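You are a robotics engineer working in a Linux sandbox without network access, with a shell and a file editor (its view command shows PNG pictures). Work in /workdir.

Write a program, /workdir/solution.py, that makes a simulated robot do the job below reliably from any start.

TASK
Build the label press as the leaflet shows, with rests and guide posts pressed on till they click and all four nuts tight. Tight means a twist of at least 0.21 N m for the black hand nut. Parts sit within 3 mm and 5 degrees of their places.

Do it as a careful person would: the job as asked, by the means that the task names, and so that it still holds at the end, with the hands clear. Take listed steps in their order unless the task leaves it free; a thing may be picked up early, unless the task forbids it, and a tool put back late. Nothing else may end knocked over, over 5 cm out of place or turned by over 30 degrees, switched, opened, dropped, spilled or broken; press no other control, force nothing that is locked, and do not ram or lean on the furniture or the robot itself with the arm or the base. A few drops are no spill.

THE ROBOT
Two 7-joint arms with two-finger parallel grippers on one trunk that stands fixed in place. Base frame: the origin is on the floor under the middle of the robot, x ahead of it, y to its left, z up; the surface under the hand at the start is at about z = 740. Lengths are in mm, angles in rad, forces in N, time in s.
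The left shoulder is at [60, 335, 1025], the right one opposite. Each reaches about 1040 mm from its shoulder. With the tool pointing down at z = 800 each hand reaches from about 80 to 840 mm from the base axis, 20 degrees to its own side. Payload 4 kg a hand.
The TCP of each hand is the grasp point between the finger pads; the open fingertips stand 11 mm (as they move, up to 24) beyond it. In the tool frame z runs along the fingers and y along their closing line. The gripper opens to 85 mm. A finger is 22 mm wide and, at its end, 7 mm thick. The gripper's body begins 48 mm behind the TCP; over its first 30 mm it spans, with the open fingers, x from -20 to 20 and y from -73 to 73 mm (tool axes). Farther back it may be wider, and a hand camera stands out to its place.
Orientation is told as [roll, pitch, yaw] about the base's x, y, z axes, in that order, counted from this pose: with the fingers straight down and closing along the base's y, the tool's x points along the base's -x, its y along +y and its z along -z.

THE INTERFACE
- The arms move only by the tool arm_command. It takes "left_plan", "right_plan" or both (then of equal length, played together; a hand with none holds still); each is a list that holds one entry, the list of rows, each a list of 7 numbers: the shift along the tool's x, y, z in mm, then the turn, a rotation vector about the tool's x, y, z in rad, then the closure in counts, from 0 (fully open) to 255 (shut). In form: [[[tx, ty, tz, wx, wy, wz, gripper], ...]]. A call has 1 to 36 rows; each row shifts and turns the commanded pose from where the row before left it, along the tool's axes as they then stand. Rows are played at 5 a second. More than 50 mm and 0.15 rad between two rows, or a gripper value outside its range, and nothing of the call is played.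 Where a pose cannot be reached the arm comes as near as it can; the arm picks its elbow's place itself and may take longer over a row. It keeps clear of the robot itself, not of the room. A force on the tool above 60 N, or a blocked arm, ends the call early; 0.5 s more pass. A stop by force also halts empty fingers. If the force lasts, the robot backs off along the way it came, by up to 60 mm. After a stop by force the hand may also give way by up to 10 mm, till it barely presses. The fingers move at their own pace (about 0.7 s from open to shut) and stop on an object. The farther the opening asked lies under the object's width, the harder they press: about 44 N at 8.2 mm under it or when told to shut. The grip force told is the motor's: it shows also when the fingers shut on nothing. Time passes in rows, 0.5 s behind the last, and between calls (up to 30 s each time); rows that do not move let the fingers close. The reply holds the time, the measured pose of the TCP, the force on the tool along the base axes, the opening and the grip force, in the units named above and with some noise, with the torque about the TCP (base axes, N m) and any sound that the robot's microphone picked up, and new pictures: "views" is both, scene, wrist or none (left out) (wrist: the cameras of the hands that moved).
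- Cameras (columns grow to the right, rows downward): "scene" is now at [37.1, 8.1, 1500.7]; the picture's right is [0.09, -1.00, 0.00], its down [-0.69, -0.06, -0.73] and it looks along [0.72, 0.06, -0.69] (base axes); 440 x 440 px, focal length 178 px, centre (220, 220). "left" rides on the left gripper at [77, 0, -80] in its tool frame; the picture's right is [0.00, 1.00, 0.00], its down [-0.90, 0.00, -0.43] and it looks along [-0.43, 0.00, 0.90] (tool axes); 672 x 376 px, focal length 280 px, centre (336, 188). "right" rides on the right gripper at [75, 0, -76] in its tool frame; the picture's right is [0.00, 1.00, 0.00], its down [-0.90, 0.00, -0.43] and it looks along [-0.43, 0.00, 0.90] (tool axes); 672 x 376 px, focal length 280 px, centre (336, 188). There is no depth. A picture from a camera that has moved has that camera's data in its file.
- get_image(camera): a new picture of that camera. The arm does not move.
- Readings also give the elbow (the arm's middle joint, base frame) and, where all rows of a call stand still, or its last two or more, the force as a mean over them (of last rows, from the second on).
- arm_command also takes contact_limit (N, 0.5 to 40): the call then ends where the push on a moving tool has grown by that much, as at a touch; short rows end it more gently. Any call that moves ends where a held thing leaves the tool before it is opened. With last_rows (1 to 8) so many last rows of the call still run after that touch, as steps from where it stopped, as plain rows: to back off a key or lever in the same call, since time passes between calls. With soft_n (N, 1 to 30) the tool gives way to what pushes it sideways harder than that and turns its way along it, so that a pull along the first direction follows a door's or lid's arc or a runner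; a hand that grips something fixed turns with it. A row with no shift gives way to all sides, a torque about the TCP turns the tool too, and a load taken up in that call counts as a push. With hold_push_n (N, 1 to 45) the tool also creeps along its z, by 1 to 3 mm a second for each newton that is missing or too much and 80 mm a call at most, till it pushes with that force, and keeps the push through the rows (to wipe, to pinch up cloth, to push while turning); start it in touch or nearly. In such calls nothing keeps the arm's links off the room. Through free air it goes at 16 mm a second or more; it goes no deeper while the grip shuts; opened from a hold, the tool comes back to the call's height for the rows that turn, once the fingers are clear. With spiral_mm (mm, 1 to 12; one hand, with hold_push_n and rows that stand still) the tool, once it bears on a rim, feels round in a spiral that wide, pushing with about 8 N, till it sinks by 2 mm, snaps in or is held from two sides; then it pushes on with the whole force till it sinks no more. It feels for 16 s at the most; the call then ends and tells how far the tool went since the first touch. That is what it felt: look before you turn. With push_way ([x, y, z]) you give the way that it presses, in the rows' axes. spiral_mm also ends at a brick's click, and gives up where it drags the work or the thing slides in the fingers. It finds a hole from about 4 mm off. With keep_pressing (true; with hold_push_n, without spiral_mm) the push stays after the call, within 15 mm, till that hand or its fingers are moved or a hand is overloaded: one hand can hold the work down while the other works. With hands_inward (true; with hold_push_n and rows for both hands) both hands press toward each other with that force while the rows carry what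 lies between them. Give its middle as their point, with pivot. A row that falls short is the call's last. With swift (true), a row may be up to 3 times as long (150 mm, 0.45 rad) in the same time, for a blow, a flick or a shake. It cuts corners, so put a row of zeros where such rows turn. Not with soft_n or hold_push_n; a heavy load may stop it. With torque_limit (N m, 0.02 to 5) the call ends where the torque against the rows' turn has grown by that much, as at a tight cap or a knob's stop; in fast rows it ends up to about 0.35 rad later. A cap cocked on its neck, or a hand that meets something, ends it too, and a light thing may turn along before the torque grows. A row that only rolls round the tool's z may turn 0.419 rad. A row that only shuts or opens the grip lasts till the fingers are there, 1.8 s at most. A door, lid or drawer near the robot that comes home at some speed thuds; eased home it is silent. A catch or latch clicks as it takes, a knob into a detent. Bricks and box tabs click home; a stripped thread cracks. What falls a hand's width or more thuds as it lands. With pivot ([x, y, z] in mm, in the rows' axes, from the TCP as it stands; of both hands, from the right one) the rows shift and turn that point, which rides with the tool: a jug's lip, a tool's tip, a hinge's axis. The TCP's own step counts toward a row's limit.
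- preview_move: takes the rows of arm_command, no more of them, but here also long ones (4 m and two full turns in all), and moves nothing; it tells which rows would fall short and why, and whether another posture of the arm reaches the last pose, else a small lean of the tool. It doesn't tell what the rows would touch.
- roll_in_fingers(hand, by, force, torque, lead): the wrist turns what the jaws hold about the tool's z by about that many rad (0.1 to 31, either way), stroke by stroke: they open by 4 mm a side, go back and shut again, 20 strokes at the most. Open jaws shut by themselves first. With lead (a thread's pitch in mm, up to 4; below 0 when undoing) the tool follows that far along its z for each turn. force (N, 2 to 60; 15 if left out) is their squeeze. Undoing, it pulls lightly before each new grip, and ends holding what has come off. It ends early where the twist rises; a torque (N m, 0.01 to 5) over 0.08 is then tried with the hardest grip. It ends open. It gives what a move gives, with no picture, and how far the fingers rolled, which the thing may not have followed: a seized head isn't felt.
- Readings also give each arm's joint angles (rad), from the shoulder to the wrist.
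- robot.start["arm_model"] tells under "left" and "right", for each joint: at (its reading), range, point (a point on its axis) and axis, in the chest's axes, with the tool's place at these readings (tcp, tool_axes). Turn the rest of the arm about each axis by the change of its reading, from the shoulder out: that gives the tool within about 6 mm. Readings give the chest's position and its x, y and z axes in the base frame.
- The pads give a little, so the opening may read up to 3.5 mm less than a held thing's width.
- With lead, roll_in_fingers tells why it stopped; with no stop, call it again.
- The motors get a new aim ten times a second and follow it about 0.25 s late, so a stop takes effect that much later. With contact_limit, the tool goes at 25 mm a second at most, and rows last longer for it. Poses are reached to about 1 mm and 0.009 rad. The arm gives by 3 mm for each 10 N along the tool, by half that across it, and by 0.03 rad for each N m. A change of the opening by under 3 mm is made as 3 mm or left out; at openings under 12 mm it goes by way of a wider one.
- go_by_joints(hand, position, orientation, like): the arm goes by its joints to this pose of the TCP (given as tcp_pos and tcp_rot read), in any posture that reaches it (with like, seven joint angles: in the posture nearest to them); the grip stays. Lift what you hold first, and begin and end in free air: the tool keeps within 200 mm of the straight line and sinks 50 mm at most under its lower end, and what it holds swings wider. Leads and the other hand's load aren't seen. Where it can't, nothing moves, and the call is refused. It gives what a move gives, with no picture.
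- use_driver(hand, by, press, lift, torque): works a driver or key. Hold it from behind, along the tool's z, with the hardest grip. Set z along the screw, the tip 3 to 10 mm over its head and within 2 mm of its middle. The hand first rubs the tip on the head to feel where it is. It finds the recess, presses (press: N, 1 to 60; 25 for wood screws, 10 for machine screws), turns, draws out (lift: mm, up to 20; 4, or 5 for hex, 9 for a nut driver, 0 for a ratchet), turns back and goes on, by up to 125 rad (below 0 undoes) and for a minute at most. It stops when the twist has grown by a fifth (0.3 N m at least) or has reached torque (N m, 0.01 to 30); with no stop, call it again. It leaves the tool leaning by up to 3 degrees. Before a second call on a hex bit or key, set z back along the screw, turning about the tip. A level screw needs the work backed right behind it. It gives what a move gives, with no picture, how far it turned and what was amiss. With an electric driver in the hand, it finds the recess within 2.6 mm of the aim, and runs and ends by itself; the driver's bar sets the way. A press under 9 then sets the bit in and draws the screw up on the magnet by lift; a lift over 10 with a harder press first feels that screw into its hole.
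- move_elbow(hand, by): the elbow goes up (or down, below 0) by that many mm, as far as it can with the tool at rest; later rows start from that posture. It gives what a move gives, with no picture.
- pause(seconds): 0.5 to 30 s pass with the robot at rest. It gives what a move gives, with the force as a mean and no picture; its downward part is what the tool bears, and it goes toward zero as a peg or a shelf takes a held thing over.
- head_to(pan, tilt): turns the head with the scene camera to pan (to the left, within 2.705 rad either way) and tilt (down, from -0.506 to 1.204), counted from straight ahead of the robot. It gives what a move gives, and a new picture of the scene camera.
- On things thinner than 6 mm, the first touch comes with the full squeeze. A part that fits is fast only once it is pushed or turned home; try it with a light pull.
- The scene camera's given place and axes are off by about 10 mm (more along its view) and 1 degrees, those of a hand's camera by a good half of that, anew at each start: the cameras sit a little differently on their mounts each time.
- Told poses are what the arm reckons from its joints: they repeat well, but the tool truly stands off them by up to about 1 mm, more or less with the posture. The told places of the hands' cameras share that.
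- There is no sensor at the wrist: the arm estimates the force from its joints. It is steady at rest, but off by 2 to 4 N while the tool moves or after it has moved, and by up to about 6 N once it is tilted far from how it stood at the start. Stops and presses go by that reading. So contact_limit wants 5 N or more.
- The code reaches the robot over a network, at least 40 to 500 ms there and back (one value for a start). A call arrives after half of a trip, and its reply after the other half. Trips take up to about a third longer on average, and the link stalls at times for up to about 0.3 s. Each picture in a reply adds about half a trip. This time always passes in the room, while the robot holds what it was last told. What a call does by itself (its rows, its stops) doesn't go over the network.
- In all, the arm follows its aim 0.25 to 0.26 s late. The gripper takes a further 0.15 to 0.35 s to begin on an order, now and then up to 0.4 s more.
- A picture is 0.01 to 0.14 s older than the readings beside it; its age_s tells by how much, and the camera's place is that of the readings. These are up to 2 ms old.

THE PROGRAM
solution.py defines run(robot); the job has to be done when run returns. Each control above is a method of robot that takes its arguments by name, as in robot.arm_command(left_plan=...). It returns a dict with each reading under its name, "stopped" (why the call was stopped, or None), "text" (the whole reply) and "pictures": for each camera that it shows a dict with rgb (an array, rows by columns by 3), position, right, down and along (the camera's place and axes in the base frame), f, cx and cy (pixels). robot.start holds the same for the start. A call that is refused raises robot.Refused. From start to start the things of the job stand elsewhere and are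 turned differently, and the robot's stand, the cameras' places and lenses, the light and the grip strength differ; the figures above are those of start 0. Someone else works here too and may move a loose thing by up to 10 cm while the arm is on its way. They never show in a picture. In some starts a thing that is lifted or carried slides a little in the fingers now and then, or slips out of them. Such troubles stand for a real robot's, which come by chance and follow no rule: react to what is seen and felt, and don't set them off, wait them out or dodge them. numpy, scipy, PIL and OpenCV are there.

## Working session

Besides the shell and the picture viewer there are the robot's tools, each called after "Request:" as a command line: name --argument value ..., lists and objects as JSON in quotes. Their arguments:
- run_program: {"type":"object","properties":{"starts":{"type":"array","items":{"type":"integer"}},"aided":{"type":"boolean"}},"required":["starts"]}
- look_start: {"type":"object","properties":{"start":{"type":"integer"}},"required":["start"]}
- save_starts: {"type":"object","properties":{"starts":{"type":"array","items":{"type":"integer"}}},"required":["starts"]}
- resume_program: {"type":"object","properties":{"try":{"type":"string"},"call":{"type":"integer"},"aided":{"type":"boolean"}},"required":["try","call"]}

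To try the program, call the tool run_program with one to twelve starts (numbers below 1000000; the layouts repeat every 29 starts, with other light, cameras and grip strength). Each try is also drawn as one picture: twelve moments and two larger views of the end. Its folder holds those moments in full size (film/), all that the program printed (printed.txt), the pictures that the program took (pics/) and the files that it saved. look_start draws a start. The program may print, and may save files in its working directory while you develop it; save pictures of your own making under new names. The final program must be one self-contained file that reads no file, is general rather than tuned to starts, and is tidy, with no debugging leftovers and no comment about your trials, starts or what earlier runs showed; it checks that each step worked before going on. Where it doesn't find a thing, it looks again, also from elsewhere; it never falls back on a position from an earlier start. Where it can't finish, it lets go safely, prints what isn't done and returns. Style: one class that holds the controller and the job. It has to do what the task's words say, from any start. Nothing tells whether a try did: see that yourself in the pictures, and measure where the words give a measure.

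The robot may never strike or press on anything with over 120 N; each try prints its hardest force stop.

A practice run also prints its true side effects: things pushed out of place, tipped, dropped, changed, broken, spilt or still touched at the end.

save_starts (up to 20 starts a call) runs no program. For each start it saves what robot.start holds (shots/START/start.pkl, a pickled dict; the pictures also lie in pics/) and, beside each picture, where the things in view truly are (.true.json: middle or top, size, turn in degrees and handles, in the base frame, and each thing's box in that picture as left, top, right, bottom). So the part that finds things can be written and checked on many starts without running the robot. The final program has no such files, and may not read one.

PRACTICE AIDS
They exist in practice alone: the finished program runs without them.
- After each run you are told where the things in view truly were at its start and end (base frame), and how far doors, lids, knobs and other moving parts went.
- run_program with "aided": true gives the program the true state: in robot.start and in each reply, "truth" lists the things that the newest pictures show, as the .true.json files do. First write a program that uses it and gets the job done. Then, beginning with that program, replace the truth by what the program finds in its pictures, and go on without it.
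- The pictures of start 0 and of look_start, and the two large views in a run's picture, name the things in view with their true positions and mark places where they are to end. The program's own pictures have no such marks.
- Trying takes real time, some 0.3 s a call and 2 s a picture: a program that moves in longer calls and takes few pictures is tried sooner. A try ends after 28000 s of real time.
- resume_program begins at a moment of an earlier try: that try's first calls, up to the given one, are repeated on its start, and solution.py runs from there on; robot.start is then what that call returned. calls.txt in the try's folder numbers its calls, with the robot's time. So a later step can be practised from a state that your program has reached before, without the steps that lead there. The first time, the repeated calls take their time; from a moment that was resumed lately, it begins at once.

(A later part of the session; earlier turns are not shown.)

```bash
cd /workdir && cat src/h_3_job.py && cat src/f_arm.py
```

```text
    # ------------------------------------------------------------ sliding the board

    def handle(self, hand, goal):
        """How a hand holds the board by a guide post or its bare pin: pose on the board, width."""
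        place = pose((-70, 105.5 * SIDE[hand], 0))
        grips = ([(x, 0, 4, 0, 19) for x in (0, -5, -10)] if self.filled(place)
                 else [(0, 0, 2.5, 0, 10)])
        points = carry(inverse(self.board), self.obstacles(POST, self.board @ place))
        points = points[norm(points[:, :2] - place[:2, 3]) > 11]
        plan = cheapest(
            SimpleNamespace(hand=hand, tool=tool, width=grip[4], cost=-grip[0] + sum(
                awkwardness(hand, board @ tool, grip[4] + 14, carry(board, points))
                for board in (self.board, goal)))
            for grip, lean, turn in product(grips, rad([25, 35, 45]), np.arange(-8, 9) * ROUND)
            for tool in [place @ flat(0, 0, 0, turn) @ grip_pose(grip, lean)])
        if not plan:
            raise RuntimeError("the board cannot be reached")
        return plan

    def lane(self, goal, count=6):
        """The board's poses on its way to the goal."""
        return [flat(*(self.board + share * (goal - self.board))[:3, 3],
                     (1 - share) * yaw_of(self.board) + share * yaw_of(goal))
                for share in np.linspace(0, 1, count)]

    def in_the_way(self, goal):
        """The loose parts that the board would meet, or come to stand too close to."""
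        return [part for part in self.loose() if any(
            distance_to(BOARD, board, carry(part.frame, surface_of(part.form))) < room
            for board, room in zip(self.lane(goal), (-2, 6, 6, 6, 6, 25)))
            and lowest(part.form, part.frame) < BOARD_TOP - 5]

    def slide_board(self, goal):
        """Slides the board over the table with both hands, unless its way proves not to be free."""
        plans = {hand: self.handle(hand, goal) for hand in SIDE}
        tools = {}
        self.park("right")
        for hand, plan in plans.items():
            self.closure[hand] = 0.0
            self.travel(hand, raised(self.board @ plan.tool, HOVER))
            view = self.look(hand)
            tools[hand] = self.see_board(view) @ plan.tool
            self.take_in(view)
        if self.missing() or self.in_the_way(goal):
            return
        if not all(self.come_down(hand, tools[hand], plans[hand].width + 14) for hand in SIDE):
            raise RuntimeError("the board cannot be gripped")
        self.closure = {hand: closure_for(0) for hand in SIDE}
        self.play({hand: [self.aim[hand]] for hand in SIDE})
        if not all(self.grips(plan) for plan in plans.values()):
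            raise RuntimeError("the board cannot be gripped")
        start, ahead = self.board, (goal - self.board)[:3, 3]
        goal = shifted(goal, 3 * ahead / max(norm(ahead), 3))      # the arms give a little
        count = int(norm(ahead) / 8 + abs(yaw_of(goal) - yaw_of(start)) / 0.04) + 3
        motions = [board @ inverse(start) for board in self.lane(goal, count)]
        self.play({hand: [motion @ self.aim[hand] for motion in motions] for hand in SIDE})
        self.board = on_table(self.tool("left") @ inverse(plans["left"].tool))
        self.closure = {hand: closure_for(plans[hand].width + 14) for hand in SIDE}
        self.play({hand: [self.aim[hand]] for hand in SIDE})
        self.play({hand: [raised(self.aim[hand], z) for z in (10, 40, 75, 100)] for hand in SIDE})
        self.see_board(self.look("left"))

    def clear_or_slide(self, goals):
        """Takes one part out of the way to the easiest goal, or else slides the board there."""
        goal = min(goals, key=lambda goal: len(self.in_the_way(goal)))
        parts = self.in_the_way(goal)
        if not parts:
            self.slide_board(goal)
        elif not self.set_aside(parts[0], parts[0].frame[:3, 3],
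                                [(BOARD, board) for board in self.lane(goal)]):
            self.stand_up(parts[0])

    def move_board(self, goals):
        """Brings the board to one of the goals."""
        for _ in range(12):
            self.account_for_parts()
            if any(alike(self.board, goal, 5, 0.04) for goal in goals):
                return
            self.clear_or_slide(goals)
        raise RuntimeError("the board could not be moved")

    def draw_board_near(self, form, goal, leans):
        """Keeps the board where the step can be done and its feet stay well on the table.
        The nuts need it close by, since they are turned with the hand straight down."""
        least, best, most = (105, 130, 500) if form.clicks or form is PLATEN else (92, 99, 140)
        if not (least < self.board[0, 3] - self.edge < most
                and self.plan(SimpleNamespace(form=form, frame=goal), goal, leans)):
            self.move_board([flat(self.edge + best, y, BOARD_TOP) for y in (0, 10, -10)])

    # ------------------------------------------------------------ fitting the parts

    def see_held(self, view, plan):
        """Measures how the part sits in the fingers."""
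        form, frame = plan.part.form, view.tool @ plan.held
        about = flat(*carry(view.tool, (0, 0, 15))[:2], frame[2, 3], heading_of(view.tool))
        spread = (2, 2, 1.5, *np.array([2, 2, 6]) * 1e-4 * radius_of(form))
        frame, share, _ = max((fit([view], form, start, spread, (), (6, 4, 3, 2, 1.5), about)
                               for start in (frame, search(view, form, [frame], 8))),
                              key=lambda result: result[1])
        if share < 0.45:
            raise RuntimeError(f"the {form.name} is not in the fingers as it should be")
        plan.held = inverse(view.tool) @ frame
        return frame

    def line_up(self, plan, place, entry):
        """Holds the part over its place on the board; gives the tool's pose with the part home.
        The picture gives the line of sight to the pins' tips; their height is known."""
        hand, form = plan.hand, plan.part.form
        for _ in range(3):
            view = self.look(hand)
            held = self.see_held(view, plan)
            seat = self.see_board(view, [(form, held)]) @ place @ plan.goal_turn
            tips = on_level(view, project(view, carry(seat, (0, 0, entry))),
                            BOARD_TOP + place[2, 3] + entry)
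            seat = flat(*tips - (0, 0, entry), yaw_of(held if form.period == ROUND else seat))
            tool = seat @ inverse(plan.held)
            self.aim[hand] = view.tool
            if alike(seat, raised(held, seat[2, 3] - held[2, 3]), 3, 0.03):
                break
            self.move(hand, raised(tool, entry + 12))
        return tool

    def put_on(self, plan, place, entry):
        """Sets the held part onto its pins or studs; gives the tool's pose with the part home.
        A part with holes that comes down on their tips feels round for them."""
        hand, form = plan.hand, plan.part.form
        limit, deepest, enough = 15, -3, max(0.6 * min(entry, 8), form.clicks * (entry - 4))
        if form is NUT:
            limit, deepest, enough = 7, entry - 7, entry - 2.5
        for _ in range(3):
            tool = self.line_up(plan, place, entry)
            if self.move(hand, raised(tool, entry + 4), step=8):
                break
            caught = all(self.touch(hand, raised(tool, deepest), limit) + deepest > enough
                         for _ in range(2))
            if caught and form is not BAR:
                self.play({hand: [self.aim[hand]] * 5}, hold_push_n=max(8, limit - 3), spiral_mm=3,
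                          push_way=(-self.tool(hand)[2, :3]).tolist())
                self.aim[hand] = self.tool(hand)
                tool = shifted(tool, (self.aim[hand] - tool)[:3, 3] * (1, 1, 0))
            if self.tool(hand)[2, 3] - tool[2, 3] < enough or form is NUT:
                return tool
            self.move(hand, raised(tool, entry + 12), step=8)
        raise RuntimeError(f"the {form.name} would not go on")

    def press_on(self, plan, tool):
        """Lets go of a rest or post and presses it down with the fingertips till it clicks."""
        hand = plan.hand
        top = carry(tool @ plan.held, (0, 0, plan.part.form.rods[:, 4].max()))
        press = shifted(tool, top - carry(tool, (-8, 0, fingertip(0))))
        self.let_go(hand, plan.width + 8, 45)
        for force in (26, 33, 40):
            if not self.clicked:
                self.set_jaws(hand, 0)
                self.aim[hand] = self.tool(hand)
                self.move(hand, raised(press, 12))
                self.touch(hand, raised(press, -18), force)
                self.move(hand, raised(press, 30))
        return self.clicked

    def tighten(self, plan, tool):
        """Lets the nut settle on its stud and centres the hand on it. Then screws it down till
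        the twist has twice risen to well over what is asked."""
        hand, turned, stops = plan.hand, 0.0, 0
        centred = pose([*(tool @ plan.held)[:2, 3], tool[2, 3] + 3], tool[:3, :3])
        self.held = None
        self.set_jaws(hand, plan.width + 14)
        self.move(hand, raised(centred, 3), step=4)
        while stops < 2 and turned < 100:
            before = self.reading[hand + "_joint angles"][6]
            stops += "rose to the torque" in self.call(
                "roll_in_fingers", hand=hand, by=31, lead=1.25, torque=0.42 if turned < 55 else 0.3)
            self.aim[hand] = self.tool(hand)
            if self.opening(hand) < 0.8 * plan.width:
                return False
            rolled = re.search(r"fingers rolled: (\S+)", self.reading["text"])
            turned += max(float(rolled[1]) if rolled else 0, 5)
            self.set_jaws(hand, plan.width + 14)
            back = SIDE[hand] * (before - self.reading[hand + "_joint angles"][6])
            self.play({hand: [self.aim[hand] @ flat(0, 0, 0, turn)
                              for turn in np.linspace(0, back, int(abs(back) / 0.35) + 2)]})
            self.move(hand, centred, step=4)
        return stops > 0

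    def sits(self, hand, form, place):
        """Whether the pictures show a part in its place; in doubt, from several sides."""
        views = [self.look(hand)]
        for _ in range(2):
            seat = self.see_board(views[0], [(form, self.board @ place)]) @ place
            frame, share, _ = fit(views, form, seat, (2, 2, 2, 0.02, 0.02, 0.02), self.things())
            if share > 0.6 and alike(seat, frame, 3, rad(4)):
                return True
            if len(views) == 1:
                views = self.look_round(seat[:3, 3])
        return False

    def check_again(self, form, place, entry):
        """Makes sure that a part which merely lies in its place is still there, or puts it back."""
        seat = self.board @ place
        view = self.look_at("left", seat[:3, 3], 220)
        loose = [(part.form, part.frame) for part in self.loose()]
        uncovered = in_sight(view, carry(seat, inside_of(form)), loose).mean() > 0.5
        for part in self.fitted():
            if part.form is form and uncovered:
                self.lose(part, seat)
                if self.sits("left", form, place):
                    part.place = place
        self.fit_part(form, place, entry)

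    def fit_part(self, form, place, entry):
        """One step of the leaflet. A nut has to come tight, a rest or post has to click, and
        any other part has to show in its place."""
        if self.filled(place):
            return
        self.account_for_parts()
        if form.covers and not any(part.form is form for part in self.fitted()):
            self.check_again(*next(step for step in STEPS if step[0] is form.covers))
        leans, reached = ((0.0,), raised(place, entry)) if form is NUT else (LEANS, place)
        self.draw_board_near(form, self.board @ reached, leans)
        plan = self.take(form, self.board @ reached, leans)
        hand, part = plan.hand, plan.part
        self.bring(plan, raised(self.board @ place @ plan.goal_turn, entry + 12))
        self.clicked = False
        tool = self.put_on(plan, place, entry)
        self.lose(part, self.board @ place)
        fasten = self.tighten if form is NUT else self.press_on if form.clicks else None
        if fasten and fasten(plan, tool):
            part.place = place
        rise = tool[2, 3] + HOVER - self.aim[hand][2, 3]
        self.let_go(hand, max(plan.width + 8, self.opening(hand)), rise)
        self.set_jaws(hand, 85)
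        if fasten:
            self.see_board(self.look(hand))
        elif self.sits(hand, form, place):
            part.place = place
        if part.place is None:
            raise RuntimeError(f"the {form.name} does not sit in its place")

    # ------------------------------------------------------------ the whole job

    def clear_hands(self):
        """Sets down what is held, and takes both hands up and away."""
        for hand in SIDE:
            self.aim[hand] = self.tool(hand)
        if self.held:
            plan = self.held
            now = self.tool(plan.hand) @ plan.held
            for spot in self.free_spots(plan.part, now[:3, 3], [now]):
                if awkwardness(plan.hand, spot @ inverse(plan.held), plan.opening,
                               self.obstacles(plan.part.form, spot, plan.part)) < np.inf:
                    self.put_down(plan, spot)
                    self.lose(plan.part, spot)
                    break
        for hand in SIDE:
            if self.aim[hand][2, 3] < 900:
                self.let_go(hand, self.opening(hand) + 10, 50)
        self.park(*SIDE)

    def attempt(self, step):
        """Does a step; after a mishap it clears the hands, looks at the board and tries again."""
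        for number in range(6):
            try:
                if number:
                    self.clear_hands()
                if number and self.board is not None:
                    self.see_board(self.look_at("left", self.board[:3, 3], 290, rad(-20)), (), 110)
                return step()
            except (RuntimeError, self.robot.Refused) as error:
                trouble = error
        raise trouble

    def steps(self):
        return [("look over the table", self.survey),
                *((f"fit a {step[0].name}", partial(self.fit_part, *step)) for step in STEPS),
                ("slide the press back", lambda: self.move_board([self.board_home]))]

    def build(self):
        steps = self.steps()
        try:
            while steps:
                self.attempt(steps[0][1])
                steps.pop(0)
            print("The press is built.")
        except Exception as error:
            print(f"Stopped: {error}. Not done: {', '.join(name for name, _ in steps)}.")
        try:
            self.attempt(self.clear_hands)
        except Exception as error:
            print(f"The hands could not be taken clear: {error}.")


def run(robot):
    PressBuilder(robot).build()
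# ---------------------------------------------------------------- reach and ways

SIDE = {"left": 1, "right": -1}
WRIST = 309.5                        # from the TCP back to the wrist's centre
REACH = 718.0                        # from the shoulder to the wrist's centre, at most
FOLDED = 275.0                       # and at least
LEAN = rad(25)                       # at this lean the hand's camera looks straight down
LEANS = (LEAN, rad(35), rad(12))
QUARTER_TURNS = rad([(-25, 65), (65, -25)])
HOVER = 75.0
CLEARANCE = 14.0
SAG = 12.0                           # by how much a carried part may droop in the fingers


def heading_of(tool):
    return np.arctan2(tool[0, 1], -tool[1, 1])


def from_shoulder(hand, point):
    return point - np.array([60, 335 * SIDE[hand], 1025])


def bearing(hand, point):
    x, y, _ = from_shoulder(hand, point)
    return np.arctan2(y, x)


def stretch(hand, tool):
    """How far the wrist stands from the shoulder; infinite beyond the last joint's range."""
    wrist = carry(tool, (0, 0, -WRIST))
    twisted = abs(heading_of(tool) - bearing(hand, wrist)) > rad(150)
    return np.inf if twisted else norm(from_shoulder(hand, wrist))


def within_reach(hand, tool, reach=REACH):
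    """The tool pose, drawn level toward the shoulder as far as is needed."""
    arm = from_shoulder(hand, carry(tool, (0, 0, -WRIST)))
    share = np.sqrt(reach ** 2 - arm[2] ** 2) / norm(arm[:2])
    return shifted(tool, arm * (1, 1, 0) * min(0, share - 1))


def between(start, goal, share):
    """A tool pose on the way from start to goal; the heading never passes the back."""
    a, b = heading_of(start), heading_of(goal)
    first, last = flat(0, 0, 0, -a) @ start, flat(0, 0, 0, -b) @ goal
    turned = first @ pose(turn=share * turn_of(inverse(first) @ last))
    turned = flat(0, 0, 0, a + share * (b - a)) @ turned
    return pose((start + share * (goal - start))[:3, 3], turned[:3, :3])


def way(start, goal, step):
    """Tool poses, one for each row, at most step mm apart; quick ways begin and end slowly."""
    turn = sum(norm(turn_of(inverse(between(start, goal, s)) @ between(start, goal, s + 0.25)))
               for s in (0, 0.25, 0.5, 0.75))
    count = int(np.ceil(max(norm((goal - start)[:3, 3]) / step, turn / 0.13) - 1e-3))
    sizes = np.ones(count) if step < 10 or count == 0 else np.array([0.4, *np.ones(count), 0.3])
    return [between(start, goal, share) for share in np.cumsum(sizes) / max(sizes.sum(), 1)]


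def skimming(tools, load, things):
    """The tool poses, each at the height where the load's points pass clear over the things."""
    ground = cv2.dilate(height_map(things), np.ones((9, 9)))
    ground[ground > TABLE] += SAG
    heights = np.array([tool[2, 3] + CLEARANCE + depths_in(ground, carry(tool, load)).max()
                        for tool in tools])
    rows_apart = np.abs(np.subtract.outer(*[np.arange(len(tools))] * 2))
    heights = (heights - 24 * np.maximum(rows_apart - 1, 0)).max(1)
    return [raised(tool, height - tool[2, 3]) for tool, height in zip(tools, heights)]


# ---------------------------------------------------------------- grips

def closure_for(opening):
    return float(np.interp(opening, (0, 18.4, 35.2, 52.4, 68.3, 85), (255, 200, 150, 100, 50, 0)))


def grip_pose(grip, lean):
    """The tool's pose in a part's frame."""
    x, y, z, heading, width = grip
    tool = tool_pose((0, 0, 0), heading, lean)
    behind = np.interp(lean, (0, rad(20)), (11, 4))
    corner = carry(flat(x, y, z, heading), (-behind, 0, 0))
    return shifted(tool, corner - carry(tool, (-11, 0, fingertip(width))))


def level_grips(form, frame, lean, new_lean):
    """Grips with a level closing line across a part that lies in any way: the tool's pose, the
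    width, and how far off the middle it is. The fingers stay over the part's underside, also
    when they have swung to the new lean, and their pads cover the places they close on."""
    is_round, axes = form.period == ROUND, frame[:3, :3].T
    points = carry(frame, surface_of(form if is_round else body_of(form)))
    if is_round and abs(axes[2, 2]) > 0.99:
        headings = np.arange(-4, 5) * rad(30)
    else:
        axes = [axes[2], np.cross(axes[2], (0, 0, 1))] if is_round else axes
        headings = [np.arctan2(sign * x, -sign * y) for x, y, z in axes for sign in (-1, 1)
                    if abs(z) < np.hypot(x, y)]
    for heading, aside in product(headings, (0, -0.15, 0.15, -0.3, 0.3)):
        level = flat(*carry(frame, middle_of(form)), heading)
        local = carry(inverse(level), points)
        off, width = aside * np.ptp(local[:, 0]), np.ptp(local[:, 1])
        if width > 70:
            continue
        local = local[np.abs(local[:, 0] - off) < 11]
        centre, tip = (local.min(0) + local.max(0)) / 2, fingertip(width)
        tool = tool_pose(carry(level, (off, *centre[1:])), heading, lean) @ pose((0, 0, 5 - tip))
        for each in (new_lean, lean):
            up = tool[:3, :3] @ tool_pose(centre, heading, each)[2, :3]
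            corners = carry(tool, [(-11, 0, tip), (11, 0, tip)])
            tool = shifted(tool, up * max(0, (points @ up).min() + 2 - (corners @ up).min()))
        x, y, z = carry(inverse(tool) @ level, local).T
        bites = [np.minimum(11 - np.abs(x), tip - z)[side > side.max() - 0.5].max()
                 for side in (y, -y)]
        if (min(bites) if is_round else max(bites)) > 2.5:
            yield tool, width, abs(aside)


def awkwardness(hand, tool, opening, obstacles):
    """The cost of a tool pose: infinite out of reach or too close to the obstacle points."""
    close, far = sorted(stretch(hand, raised(tool, by)) for by in (0, 40))
    if close < FOLDED or far > REACH or lowest(hand_shape(round(opening)), tool) < TABLE + 0.5:
        return np.inf
    camera_high = tilt_of(tool) > rad(139) and tool[2, 0] > -0.1
    within = 55 + opening / 2 if camera_high else 320
    near = obstacles[np.square(obstacles - tool[:3, 3]).sum(1) < within ** 2]
    room = distance_to(hand_shape(round(opening)), tool, near)
    return (np.inf if room < 1 else 3 * max(0, 8 - room) + 0.2 * max(0, far - 690)
            + 4 * abs(heading_of(tool) - bearing(hand, tool[:3, 3])))


def turn_costs(hand, frame, turns, tool_in_part, opening, obstacles):
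    """The cost of a grip on a part for each of several turns about the part's z."""
    return np.array([
        awkwardness(hand, frame @ flat(0, 0, 0, turn) @ tool_in_part, opening, obstacles)
        for turn in turns])


def cheapest(plans):
    return min((plan for plan in plans if plan and plan.cost < np.inf),
               key=lambda plan: plan.cost, default=None)


def camera_pose(picture):
    axes = np.array([picture["right"], picture["down"], picture["along"]]).T
    return pose(picture["position"], Rotation.from_matrix(axes).as_matrix())
```

```bash
cd /workdir && cat src/b_shapes.py src/c_parts.py src/d_fit.py
```

```text
# ---------------------------------------------------------------- shapes
# An edge sample is a row [x, y, z, tangent (3), painted, weight, wall], where wall is how far
# along z its twin edge lies. Boxes are (x0, x1, y0, y1, z0, z1), rods (x, y, radius, z0, z1).

def line(a, b, weight=1.0, painted=False, wall=0.0, step=3.0, most=50):
    a, b = np.array(a, float), np.array(b, float)
    count = np.clip(int(norm(b - a) / step + 0.37), 2, most)
    points = a + np.outer((np.arange(count) + 0.5) / count, b - a)
    return np.c_[points, np.tile([*(b - a) / norm(b - a), painted, weight, wall], (count, 1))]


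def circle(x, y, z, radius, weight=1.0, painted=False, wall=0.0, count=24):
    angle = np.arange(count) * 2 * np.pi / count
    c, s, one = np.cos(angle), np.sin(angle), np.ones(count)
    return np.c_[x + radius * c, y + radius * s, z * one, -s, c, 0 * one,
                 painted * one, weight * one, wall * one]


def rectangle(x0, x1, y0, y1, z, **style):
    corners = [(x0, y0, z), (x1, y0, z), (x1, y1, z), (x0, y1, z)]
    return np.vstack([line(corners[i - 1], corners[i], **style) for i in range(4)])


def uprights(x0, x1, y0, y1, z0, z1, **style):
    return np.vstack([line((x, y, z0), (x, y, z1), **style) for x in (x0, x1) for y in (y0, y1)])


def shape(edges=(), boxes=(), rods=(), outlined=(), **facts):
    """Edges to look for, solids that hide things, and rods whose outline shows."""
    return SimpleNamespace(edges=np.vstack([np.zeros((0, 9)), *edges]),
                           boxes=np.array(boxes, float).reshape(-1, 6),
                           rods=np.array(rods, float).reshape(-1, 5), outlined=outlined,
                           **{"clicks": False, "tumbles": True, "covers": None, **facts})


def merged(members):
    """One shape from (shape, shift) members."""
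    def moved(rods, by):
        return np.reshape(rods, (-1, 5)) + (by[0], by[1], 0, by[2], by[2])

    return shape([form.edges + (*by, 0, 0, 0, 0, 0, 0) for form, by in members],
                 np.vstack([form.boxes + np.repeat(by, 2) for form, by in members]),
                 np.vstack([moved(form.rods, by) for form, by in members]),
                 np.vstack([moved(form.outlined, by) for form, by in members]))


def pieces_of(form):
    """Each solid of a shape as a shape of its own."""
    if not hasattr(form, "pieces"):
        form.pieces = [shape(boxes=box) for box in form.boxes] + [shape(rods=r) for r in form.rods]
    return form.pieces


def edges_from(form, eye):
    """The edge samples of a shape, with the outlines of its rods as seen from eye."""
    found = [form.edges]
    for x, y, radius, z0, z1 in form.outlined:
        away = max(np.hypot(eye[0] - x, eye[1] - y), radius + 1e-3)
        for side in (-1, 1):
            angle = np.arctan2(eye[1] - y, eye[0] - x) + side * np.arccos(radius / away)
            at = (x + radius * np.cos(angle), y + radius * np.sin(angle))
            found.append(line((*at, z0), (*at, z1), step=2.0))
    return np.vstack(found)


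def hidden(form, points, eye, slack=0.25):
    """Which points (in the shape's frame) the shape's solids hide from the eye."""
    way = eye - points
    way = np.where(np.abs(way) < 1e-6, 1e-6, way)[:, None]
    points = points[:, None]
    result = np.zeros(len(points), bool)
    if len(form.boxes):
        a = (form.boxes[:, ::2] + slack - points) / way
        b = (form.boxes[:, 1::2] - slack - points) / way
        enter, leave = np.minimum(a, b).max(2), np.maximum(a, b).min(2)
        result |= (np.maximum(enter, 0) < np.minimum(leave, 1)).any(1)
    if len(form.rods):
        offset = points[..., :2] - form.rods[:, :2]
        a = (way[..., :2] ** 2).sum(2)
        b = (offset * way[..., :2]).sum(2)
        root = np.sqrt(np.maximum(b * b - a * ((offset ** 2).sum(2)
                                               - (form.rods[:, 2] - slack) ** 2), 0))
        low = (form.rods[:, 3] + slack - points[..., 2]) / way[..., 2]
        high = (form.rods[:, 4] - slack - points[..., 2]) / way[..., 2]
        enter = np.maximum((-b - root) / a, np.minimum(low, high))
        leave = np.minimum((-b + root) / a, np.maximum(low, high))
        result |= (np.maximum(enter, 0) < np.minimum(leave, 1)).any(1)
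    return result


def fingertip(opening):
    """How far the fingertips stand beyond the TCP."""
    return 11.0 + np.sqrt(57.15 ** 2 - (opening / 2 - 4.9) ** 2) - 43.05


def gripper_shape(opening):
    tip, half = fingertip(opening), opening / 2
    boxes = [(-36, 36, -40, 40, -140, -80)]
    for x, inner, outer, z0, z1 in ((11, half, half + 7, tip - 38, tip),
                                    (8, half + 7, half + 12, tip - 44, tip - 18),
                                    (10, half + 1, half + 18, tip - 52, tip - 36),
                                    (14, half + 6, half + 29, tip - 62, tip - 49),
                                    (20, half, min(half + 40, 73), -80, tip - 60)):
        boxes += [(-x, x, inner, outer, z0, z1), (-x, x, -outer, -inner, z0, z1)]
    return shape(boxes=boxes)


def surface_of(form, step=3.0):
    """Points all over a shape's solids."""
    if not hasattr(form, "surface"):
        points = []
        for box in form.boxes:
            ticks = [np.linspace(a, b, int((b - a) / step) + 2) for a, b in box.reshape(3, 2)]
            grid = np.stack(np.meshgrid(*ticks), -1).reshape(-1, 3)
            points.append(grid[((grid == box[::2]) | (grid == box[1::2])).any(1)])
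        for x, y, radius, z0, z1 in form.rods:
            rings = [(z, radius) for z in np.linspace(z0, z1, int((z1 - z0) / step) + 2)]
            rings += [(z, r) for z in (z0, z1) for r in np.arange(1, radius, step)]
            points += [circle(x, y, z, r, count=int(2 * r) + 4)[:, :3] for z, r in rings]
        form.surface = np.vstack(points)
    return form.surface


@lru_cache(None)
def hand_shape(opening):
    """The gripper with its camera and the wrist."""
    form = shape(boxes=[*gripper_shape(opening).boxes,
                        (36, 100, -65, 65, -115, -65), (-45, 45, -45, 45, -310, -140)])
    surface_of(form, 8.0)
    return form


def lowest(form, frame):
    return carry(frame, surface_of(form))[:, 2].min()


def body_of(form):
    """The main solids of a shape, which have its colour."""
    return getattr(form, "body", form)


def middle_of(form):
    points = surface_of(body_of(form))
    return (points.min(0) + points.max(0)) / 2


def inside_of(form):
    """Points a little under the surface of a shape's body."""
    return np.vstack([points - 0.3 * np.clip(points - middle_of(piece), -5, 5)
                      for piece in pieces_of(body_of(form)) for points in [surface_of(piece)]])


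def radius_of(form):
    return norm(form.edges[:, :2]).max()


def distances_to(form, frame, points):
    """How far each point is from a shape's solids; below zero inside them."""
    points = carry(inverse(frame), points)[:, None]
    boxes, rods = form.boxes, form.rods
    beyond_box = np.maximum(boxes[:, ::2] - points, points - boxes[:, 1::2])
    beyond_rod = np.dstack([norm(points[..., :2] - rods[:, :2]) - rods[:, 2],
                            np.maximum(rods[:, 3] - points[..., 2], points[..., 2] - rods[:, 4])])
    return np.hstack([norm(np.maximum(beyond, 0)) + np.minimum(beyond.max(2), 0)
                      for beyond in (beyond_box, beyond_rod)]).min(1)


def distance_to(form, frame, points):
    return distances_to(form, frame, points).min(initial=1e3)


def points_of(things):
    return np.vstack([carry(frame, surface_of(form)) for form, frame in things])


def cells_of(points):
    cells = np.clip((points[..., :2] + (0, 800)) / 4, 0, 399).astype(int)
    return cells[..., 0], cells[..., 1]


def height_map(things):
    """How high the table and the things on it stand, in cells of 4 mm."""
    points, ground = points_of(things), np.full((400, 400), TABLE)
    np.maximum.at(ground, cells_of(points), points[:, 2])
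    return ground


def depths_in(ground, points):
    return ground[cells_of(points)] - points[..., 2]


def overlap(a, b):
    """Whether two things, each a shape and its pose, take up much the same room."""
    return any((distances_to(*one, carry(frame, inside_of(form))) < -1).mean() > 0.15
               for one, (form, frame) in ((a, b), (b, a)))


# ---------------------------------------------------------------- the press and its parts
# Each part's frame: x toward the back of the press, y to the left, z up from its underside.
# The board's frame lies in its top face. A grip is (x, y, z of the fingers' lowest corner,
# heading, width); "period" is the turn about z after which a part is the same again.

TABLE = 740.0
BOARD_TOP = TABLE + 25.5
TABLE_AREA = (512.0, 1000.0, -645.0, 645.0)
QUARTER = np.pi / 2
ROUND = rad(15)


def board_shape():
    edges = [rectangle(-119.6, 119.6, -134.6, 134.6, 0, wall=-25.5, step=6),
             rectangle(-119.6, 119.6, -134.6, 134.6, -25.5, weight=0.5, wall=25.5, step=6),
             rectangle(-60.5, 0.5, -52.5, 52.5, 0, painted=True),
             rectangle(53, 63, -80, 80, 14, weight=0.5)]
    rods = []
    for side in (-1, 1):
        edges += [circle(-95, side * 60, 0, 11.3, painted=True),
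                  circle(-70, side * 105.5, 0, 11.3, painted=True)]
        for x, y, radius, height in ((-30, 35, 4, 6.5), (-95, 60, 4, 6.5), (-70, 105.5, 5, 14),
                                     (64, 112, 4, 31.5), (106, 112, 4, 45.5)):
            rods.append((x, side * y, radius, 0, height))
            edges.append(circle(x, side * y, height, radius - 0.5, weight=0.3, count=12))
    boxes = [(-120, 120, -135, 135, TABLE - BOARD_TOP, 0), (53, 63, -80, 80, 0, 14)]
    return shape(edges, boxes, rods, name="press board", colour="brown", count=1,
                 face=0.0, period=2 * np.pi)


def slab_shape(x, y, height, holes, groove=None, **facts):
    """A block with two through holes; groove is the level of the face that has one."""
    edges = [uprights(-x, x, -y, y, 0, height, weight=0.4)]
    for z in (0, height):
        spans = ((-x, -5.2), (5.2, x)) if z == groove else ((-x, x),)
        edges += [rectangle(*span, -y, y, z, wall=height - 2 * z, step=2.5, most=26)
                  for span in spans]
        edges += [circle(*hole, z, 4.5, wall=height - 2 * z) for hole in holes]
    return shape(edges, [(-x, x, -y, y, 0, height)], face=height, period=np.pi, **facts)


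def round_shape(body, stubs=(), rings=(), **facts):
    """The body and the stubs on its ends are (radius, z0, z1); rings are (z, radius, weight)."""
    radius, z0, z1 = body
    edges = [circle(0, 0, z0, radius, weight=0.6, wall=z1 - z0, count=32),
             circle(0, 0, z1, radius, wall=z0 - z1, count=32)]
    edges += [circle(0, 0, z, r, weight=weight, count=32) for z, r, weight in rings]
    return shape(edges, rods=[(0, 0, *rod) for rod in (body, *stubs)], outlined=[(0, 0, *body)],
                 body=shape(rods=(0, 0, *body)), face=z1, period=ROUND, **facts)


def bar_shape():
    edges = [rectangle(-21, 21, -100, 100, 10, most=36)]
    boxes, rods = [(-21, 21, -100, 100, 0, 10), (8, 16, -124, 124, 1, 9)], []
    for side in (-1, 1):
        edges += [circle(-5, side * 55, 36, 3.4, count=16)]
        edges += [line((x, side * 103, 5), (x, side * 122, 5), weight=0.25) for x in (8, 16)]
        rods.append((-5, side * 55, 4, 10, 36))
    grips = [(-5, side * 55, 12.5, heading, 8) for side in (-1, 1) for heading in (0, np.pi)]
    return shape(edges, boxes, rods, name="hinge bar", colour="steel", count=1, face=10.0,
                 body=shape(boxes=boxes[0]), period=2 * np.pi, tumbles=False, grips=grips)


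def screen_shape():
    edges = [rectangle(-75.7, 75.7, -95, 95, 17, step=5), rectangle(-56, 56, -75, 75, 17, step=5),
             rectangle(60.3, 109.9, -74.7, 74.7, 17.8, step=5)]
    edges += [circle(95.9, side * 55, 17.8, 4.5) for side in (-1, 1)]
    wood = [(-75.7, -56, -95, 95, 0, 17), (56, 75.7, -95, 95, 0, 17),
            (-75.7, 75.7, 75, 95, 0, 17), (-75.7, 75.7, -95, -75, 0, 17)]
    grips = [(25, side * 85, 3.5, heading, 20) for side in (-1, 1) for heading in (0, np.pi)]
    boxes = wood + [(60.3, 109.9, -75, 75, 15, 17.8), (-56, 56, -75, 75, -0.2, 0.4)]
    return shape(edges, boxes, name="printing screen", colour="wood", body=shape(boxes=wood),
                 count=1, face=17.0, period=2 * np.pi, tumbles=False, covers=PLATEN, grips=grips)


BOARD = board_shape()
BAR = bar_shape()
PLATEN = slab_shape(28, 50, 9, [(0, -35), (0, 35)], name="white platen", colour="white", count=1,
                    grips=[(0, 0, 1.8, QUARTER, 56)])
SCREEN = screen_shape()
STRIP = slab_shape(9.5, 74.8, 9.3, [(0, -55), (0, 55)], name="brass strip", colour="brass", count=1,
                   grips=[(0, 0, 1.8, QUARTER, 19)])
BLOCK = slab_shape(33, 11, 20, [(-21, 0), (21, 0)], groove=20, name="blue bearing block",
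                   colour="blue", count=2, grips=[(-3, 0, 2.5, 0, 22), (0, 0, 2.5, QUARTER, 66)])
TOP = slab_shape(33, 11, 14, [(-21, 0), (21, 0)], groove=0, name="yellow bearing top",
                 colour="yellow", count=2, covers=BAR,
                 grips=[(19, 0, 2, 0, 22), (0, 0, 2, QUARTER, 66)])
REST = round_shape((9, 0, 11.6), (), [(0, 4.7, 1)], name="red rubber rest", colour="red", count=2,
                   clicks=True, grips=[(0, 0, 2, 0, 18)])
POST = round_shape((9.5, 0, 25), [(4.5, 25, 30)], [(30, 4.5, 0.4), (0, 5.2, 1)],
                   name="white guide post", colour="white", count=2,
                   clicks=True, grips=[(0, 0, 4, 0, 19), (-7, 0, 4, 0, 19)])
NUT = round_shape((14.6, 4.5, 15.5), [(8.3, 0, 4.5)],
                  [(15.5, 7.5, 1), (15.5, 4.3, 1), (0, 8.3, 1), (0, 4.5, 1)],
                  name="black hand nut", colour="black", count=4, grips=[(0, 0, 3, 0, 29.5)])
PARTS = (SCREEN, BAR, PLATEN, STRIP, BLOCK, TOP, NUT, POST, REST)

# The leaflet's steps: the part, its place on the board, and the height over that place at
# which it first meets its pins or studs.
STEPS = [(form, pose(place), entry) for form, place, entry in (
    (PLATEN, (-30, 0, 0), 6.5),
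    (REST, (-95, 60, 0), 6.5), (REST, (-95, -60, 0), 6.5),
    (POST, (-70, 105.5, 0), 14), (POST, (-70, -105.5, 0), 14),
    (BLOCK, (85, 112, 0), 45.5), (BLOCK, (85, -112, 0), 45.5),
    (BAR, (73, 0, 14), 8),
    (TOP, (85, 112, 20), 25.5), (TOP, (85, -112, 20), 25.5),
    (NUT, (106, -112, 34), 11.5), (NUT, (106, 112, 34), 11.5),
    (SCREEN, (-27.9, 0, 12.3), 26),
    (STRIP, (68, 0, 30), 20.5),
    (NUT, (68, -55, 39.5), 11.5), (NUT, (68, 55, 39.5), 11.5),
)]


# ---------------------------------------------------------------- fitting shapes to pictures
# A view has image, camera (pose: right, down, along), f, centre, tool and opening.

def project(view, points, camera=None):
    local = carry(inverse(view.camera if camera is None else camera), points)
    return view.centre + view.f * local[..., :2] / np.maximum(local[..., 2:], 1.0)


def on_level(view, pixels, z):
    """Where the rays through the pixels meet the level z."""
    pixels = (np.asarray(pixels, float) - view.centre) / view.f
    rays = np.concatenate([pixels, np.ones_like(pixels[..., :1])], -1) @ view.camera[:3, :3].T
    eye = view.camera[:3, 3]
    return eye + rays * (z - eye[2]) / np.minimum(rays[..., 2:], -1e-3)


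def pick_up(image, pixels):
    """The image at (rows, columns, 2) sub-pixel places."""
    pixels = pixels.astype(np.float32)
    return cv2.remap(image, pixels[..., 0], pixels[..., 1], cv2.INTER_LINEAR,
                     borderMode=cv2.BORDER_REPLICATE)


def in_sight(view, points, others=(), border=4):
    """Which points are in the picture and behind neither the hand nor the others."""
    pixels, eye = project(view, points), view.camera[:3, 3]
    seen = ((pixels > border) & (pixels < np.array(view.image.shape[1::-1]) - border - 1)).all(1)
    for form, frame in [(gripper_shape(view.opening), view.tool), *others]:
        back = inverse(frame)
        seen[seen] = ~hidden(form, carry(back, points[seen]), carry(back, eye), slack=-1.2)
    return seen


def visible_edges(view, form, frame, others=()):
    """The samples that should show, their pixels, and the picture's normals there.
    Of twin edges that run together in the picture only the nearer one counts."""
    eye = carry(inverse(frame), view.camera[:3, 3])
    edges = edges_from(form, eye)
    edges = edges[~hidden(form, edges[:, :3], eye)]
    edges = edges[in_sight(view, carry(frame, edges[:, :3]), others)]
    pixels, along, twin = (project(view, carry(frame, edges[:, :3] + step))
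                           for step in (0, 0.1 * edges[:, 3:6], edges[:, 8:] * (0, 0, 1)))
    normals = (along - pixels)[:, ::-1] * (1, -1) / np.maximum(norm(along - pixels), 1e-9)[:, None]
    apart = abs(((twin - pixels) * normals).sum(1))
    edges[(apart > 1) & (apart < 4), 7] *= 0.3
    clear = (edges[:, 8] * (eye[2] - edges[:, 2]) <= 0) | (apart > 4)
    return edges[clear], pixels[clear], normals[clear]


def edge_strength(view, edges, pixels, normals, reach):
    """How much the picture looks like each edge, at half-pixel offsets along its normal."""
    count = int(2 * reach)
    offsets = np.arange(-count - 5, count + 6) / 2
    places = pixels[:, None] + offsets[:, None] * normals[:, None]
    beside = normals[:, None, ::-1] * (1, -1)
    profile = sum(pick_up(view.image, places + k * beside) for k in (-1, 0, 1)) / 3
    step = norm(profile[:, 6:-4] - profile[:, 4:-6] + profile[:, 7:-3] - profile[:, 3:-7]) / 2
    red = profile[..., 0]
    ridge = (red[:, 4:-6] + red[:, 5:-5] + red[:, 6:-4]) / 3 - (red[:, :-10] + red[:, 10:]) / 2
    return offsets[5:-5], np.where(edges[:, 6:7] > 0, np.maximum(ridge, 0), step)


def match_edges(view, form, frame, others, reach):
    """For each sample that should show, the nearby place in the picture where it does."""
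    edges, pixels, normals = visible_edges(view, form, frame, others)
    match = SimpleNamespace(points=edges[:, :3], normals=normals, targets=pixels,
                            expected=edges[:, 7], weights=edges[:, 7], offsets=np.zeros(0))
    if len(edges):
        offsets, strength = edge_strength(view, edges, pixels, normals, reach + 0.5)
        before, here, after = strength[:, :-2], strength[:, 1:-1], strength[:, 2:]
        peaks = (here >= before) & (here > after) & (here > view.grain)
        worth = peaks * np.sqrt(here) * np.exp(-0.5 * (offsets[1:-1] / reach) ** 2)
        best = np.arange(len(edges)), worth.argmax(1)
        bend = np.minimum(before[best] - 2 * here[best] + after[best], -1e-6)
        match.offsets = offsets[1:-1][best[1]] + np.clip(
            0.25 * (before[best] - after[best]) / bend, -0.25, 0.25)
        match.targets = pixels + match.offsets[:, None] * normals
        match.weights = edges[:, 7] * peaks[best] * np.minimum(here[best] / (4 * view.grain), 1)
    return match


def misfit(view, match, frame, camera=None):
    return ((project(view, carry(frame, match.points), camera) - match.targets)
            * match.normals).sum(1)


def solve(residuals, weights, start, spread, scale):
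    """Robust least squares; each unknown is expected within its spread of zero."""
    x, prior = np.array(start, float), 1 / np.square(spread)
    now = residuals(x)
    nudge = np.minimum(spread, 1.0) * 1e-3
    slope = np.stack([(residuals(x + step) - now) / step.sum() for step in np.diag(nudge)], 1)
    change = np.zeros(len(x))
    for _ in range(5):
        trust = weights / (1 + ((now + slope @ change) / scale) ** 2) ** 2
        change = -np.linalg.solve(slope.T * trust @ slope + np.diag(prior),
                                  slope.T * trust @ now + prior * x)
    return x + change


def fit(views, form, frame, spread, others=(), reaches=(4, 3, 2, 1.5), about=None):
    """Moves a shape onto its edges in the views. It shifts and turns in the frame `about`
    (else its own) by about `spread`: three lengths, three angles.
    Gives the pose, the share of its edges that were found, and how many should show."""
    about = frame if about is None else about
    back, x = inverse(about) @ frame, np.zeros(6)

    def moved(x):
        return about @ pose(x[:3], x[3:]) @ back

    def residuals(x):
        return np.hstack([misfit(view, match, moved(x)) for view, match in zip(views, matches)])

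    for reach in reaches:
        matches = [match_edges(view, form, moved(x), others, reach) for view in views]
        weights = np.concatenate([match.weights for match in matches])
        x = solve(residuals, weights, x, np.maximum(spread, 1e-4), max(0.8, reach / 2))
    expected = np.concatenate([match.expected for match in matches])
    found = expected @ ((weights > 0) & (np.abs(residuals(x)) < 1.0))
    return moved(x), found / max(expected.sum(), 1e-6), expected.sum()


def edge_match(view, points, tangents):
    """How well the picture's edges run along the tangents at the points, from -0.5 to 1."""
    if view.tensor is None:
        dx, dy = (cv2.Sobel(view.image, cv2.CV_32F, *way) / 4 for way in ((1, 0), (0, 1)))
        tensor = np.dstack([(dx * dx).sum(2), (dx * dy).sum(2), (dy * dy).sum(2)])
        tensor /= (tensor[..., :1] + tensor[..., 2:]) + (4 * view.grain) ** 2
        view.tensor = cv2.GaussianBlur(tensor, (0, 0), 1.0)
    pixels = project(view, points)
    tx, ty = np.moveaxis(project(view, points + tangents) - pixels, 2, 0)
    xx, xy, yy = np.moveaxis(pick_up(view.tensor, pixels), 2, 0)
    across = (xx * ty * ty - 2 * xy * tx * ty + yy * tx * tx) / (tx * tx + ty * ty + 1e-9)
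    return 1.5 * across - 0.5 * (xx + yy)


def search(view, form, frames, reach, others=()):
    """Coarse start for a fit: the best of the frames, each shifted level by up to reach mm."""
    best, best_score = frames[0], -np.inf
    for frame in frames:
        edges = visible_edges(view, form, frame, others)[0]
        if len(edges) < 6:
            continue
        edges = edges[::1 + len(edges) // 150]
        points, weights = carry(frame, edges[:, :3]), edges[:, 7]
        step = 1.6 * norm(points.mean(0) - view.camera[:3, 3]) / view.f
        ticks = np.arange(-int(reach / step), int(reach / step) + 1) * step
        shifts = np.array([(x, y, 0) for x in ticks for y in ticks])
        match = edge_match(view, points + shifts[:, None], edges[:, 3:6] @ frame[:3, :3].T)
        scores = match @ weights / (weights.sum() + 10)
        if scores.max() > best_score:
            best, best_score = shifted(frame, shifts[scores.argmax()]), scores.max()
    return best


def solve_mount(views, matches, board):
    """The camera's offset from its told pose, and the board's pose, that suit all views."""
    def unpack(x):
        return pose(x[:3], x[3:6]), board @ flat(*x[6:])

    def residuals(x):
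        offset, frame = unpack(x)
        return np.concatenate([misfit(view, match, frame, view.told @ offset)
                               for view, match in zip(views, matches)])

    x, weights = np.zeros(10), np.concatenate([match.weights for match in matches])
    spread = np.array([5, 5, 10, 0.01, 0.01, 0.01, 30, 30, 2, 0.1]) / 4
    for scale in (100, 20, 5, 1.5, 1.5):
        x = solve(residuals, weights, x, spread, scale)
    return unpack(x)
```

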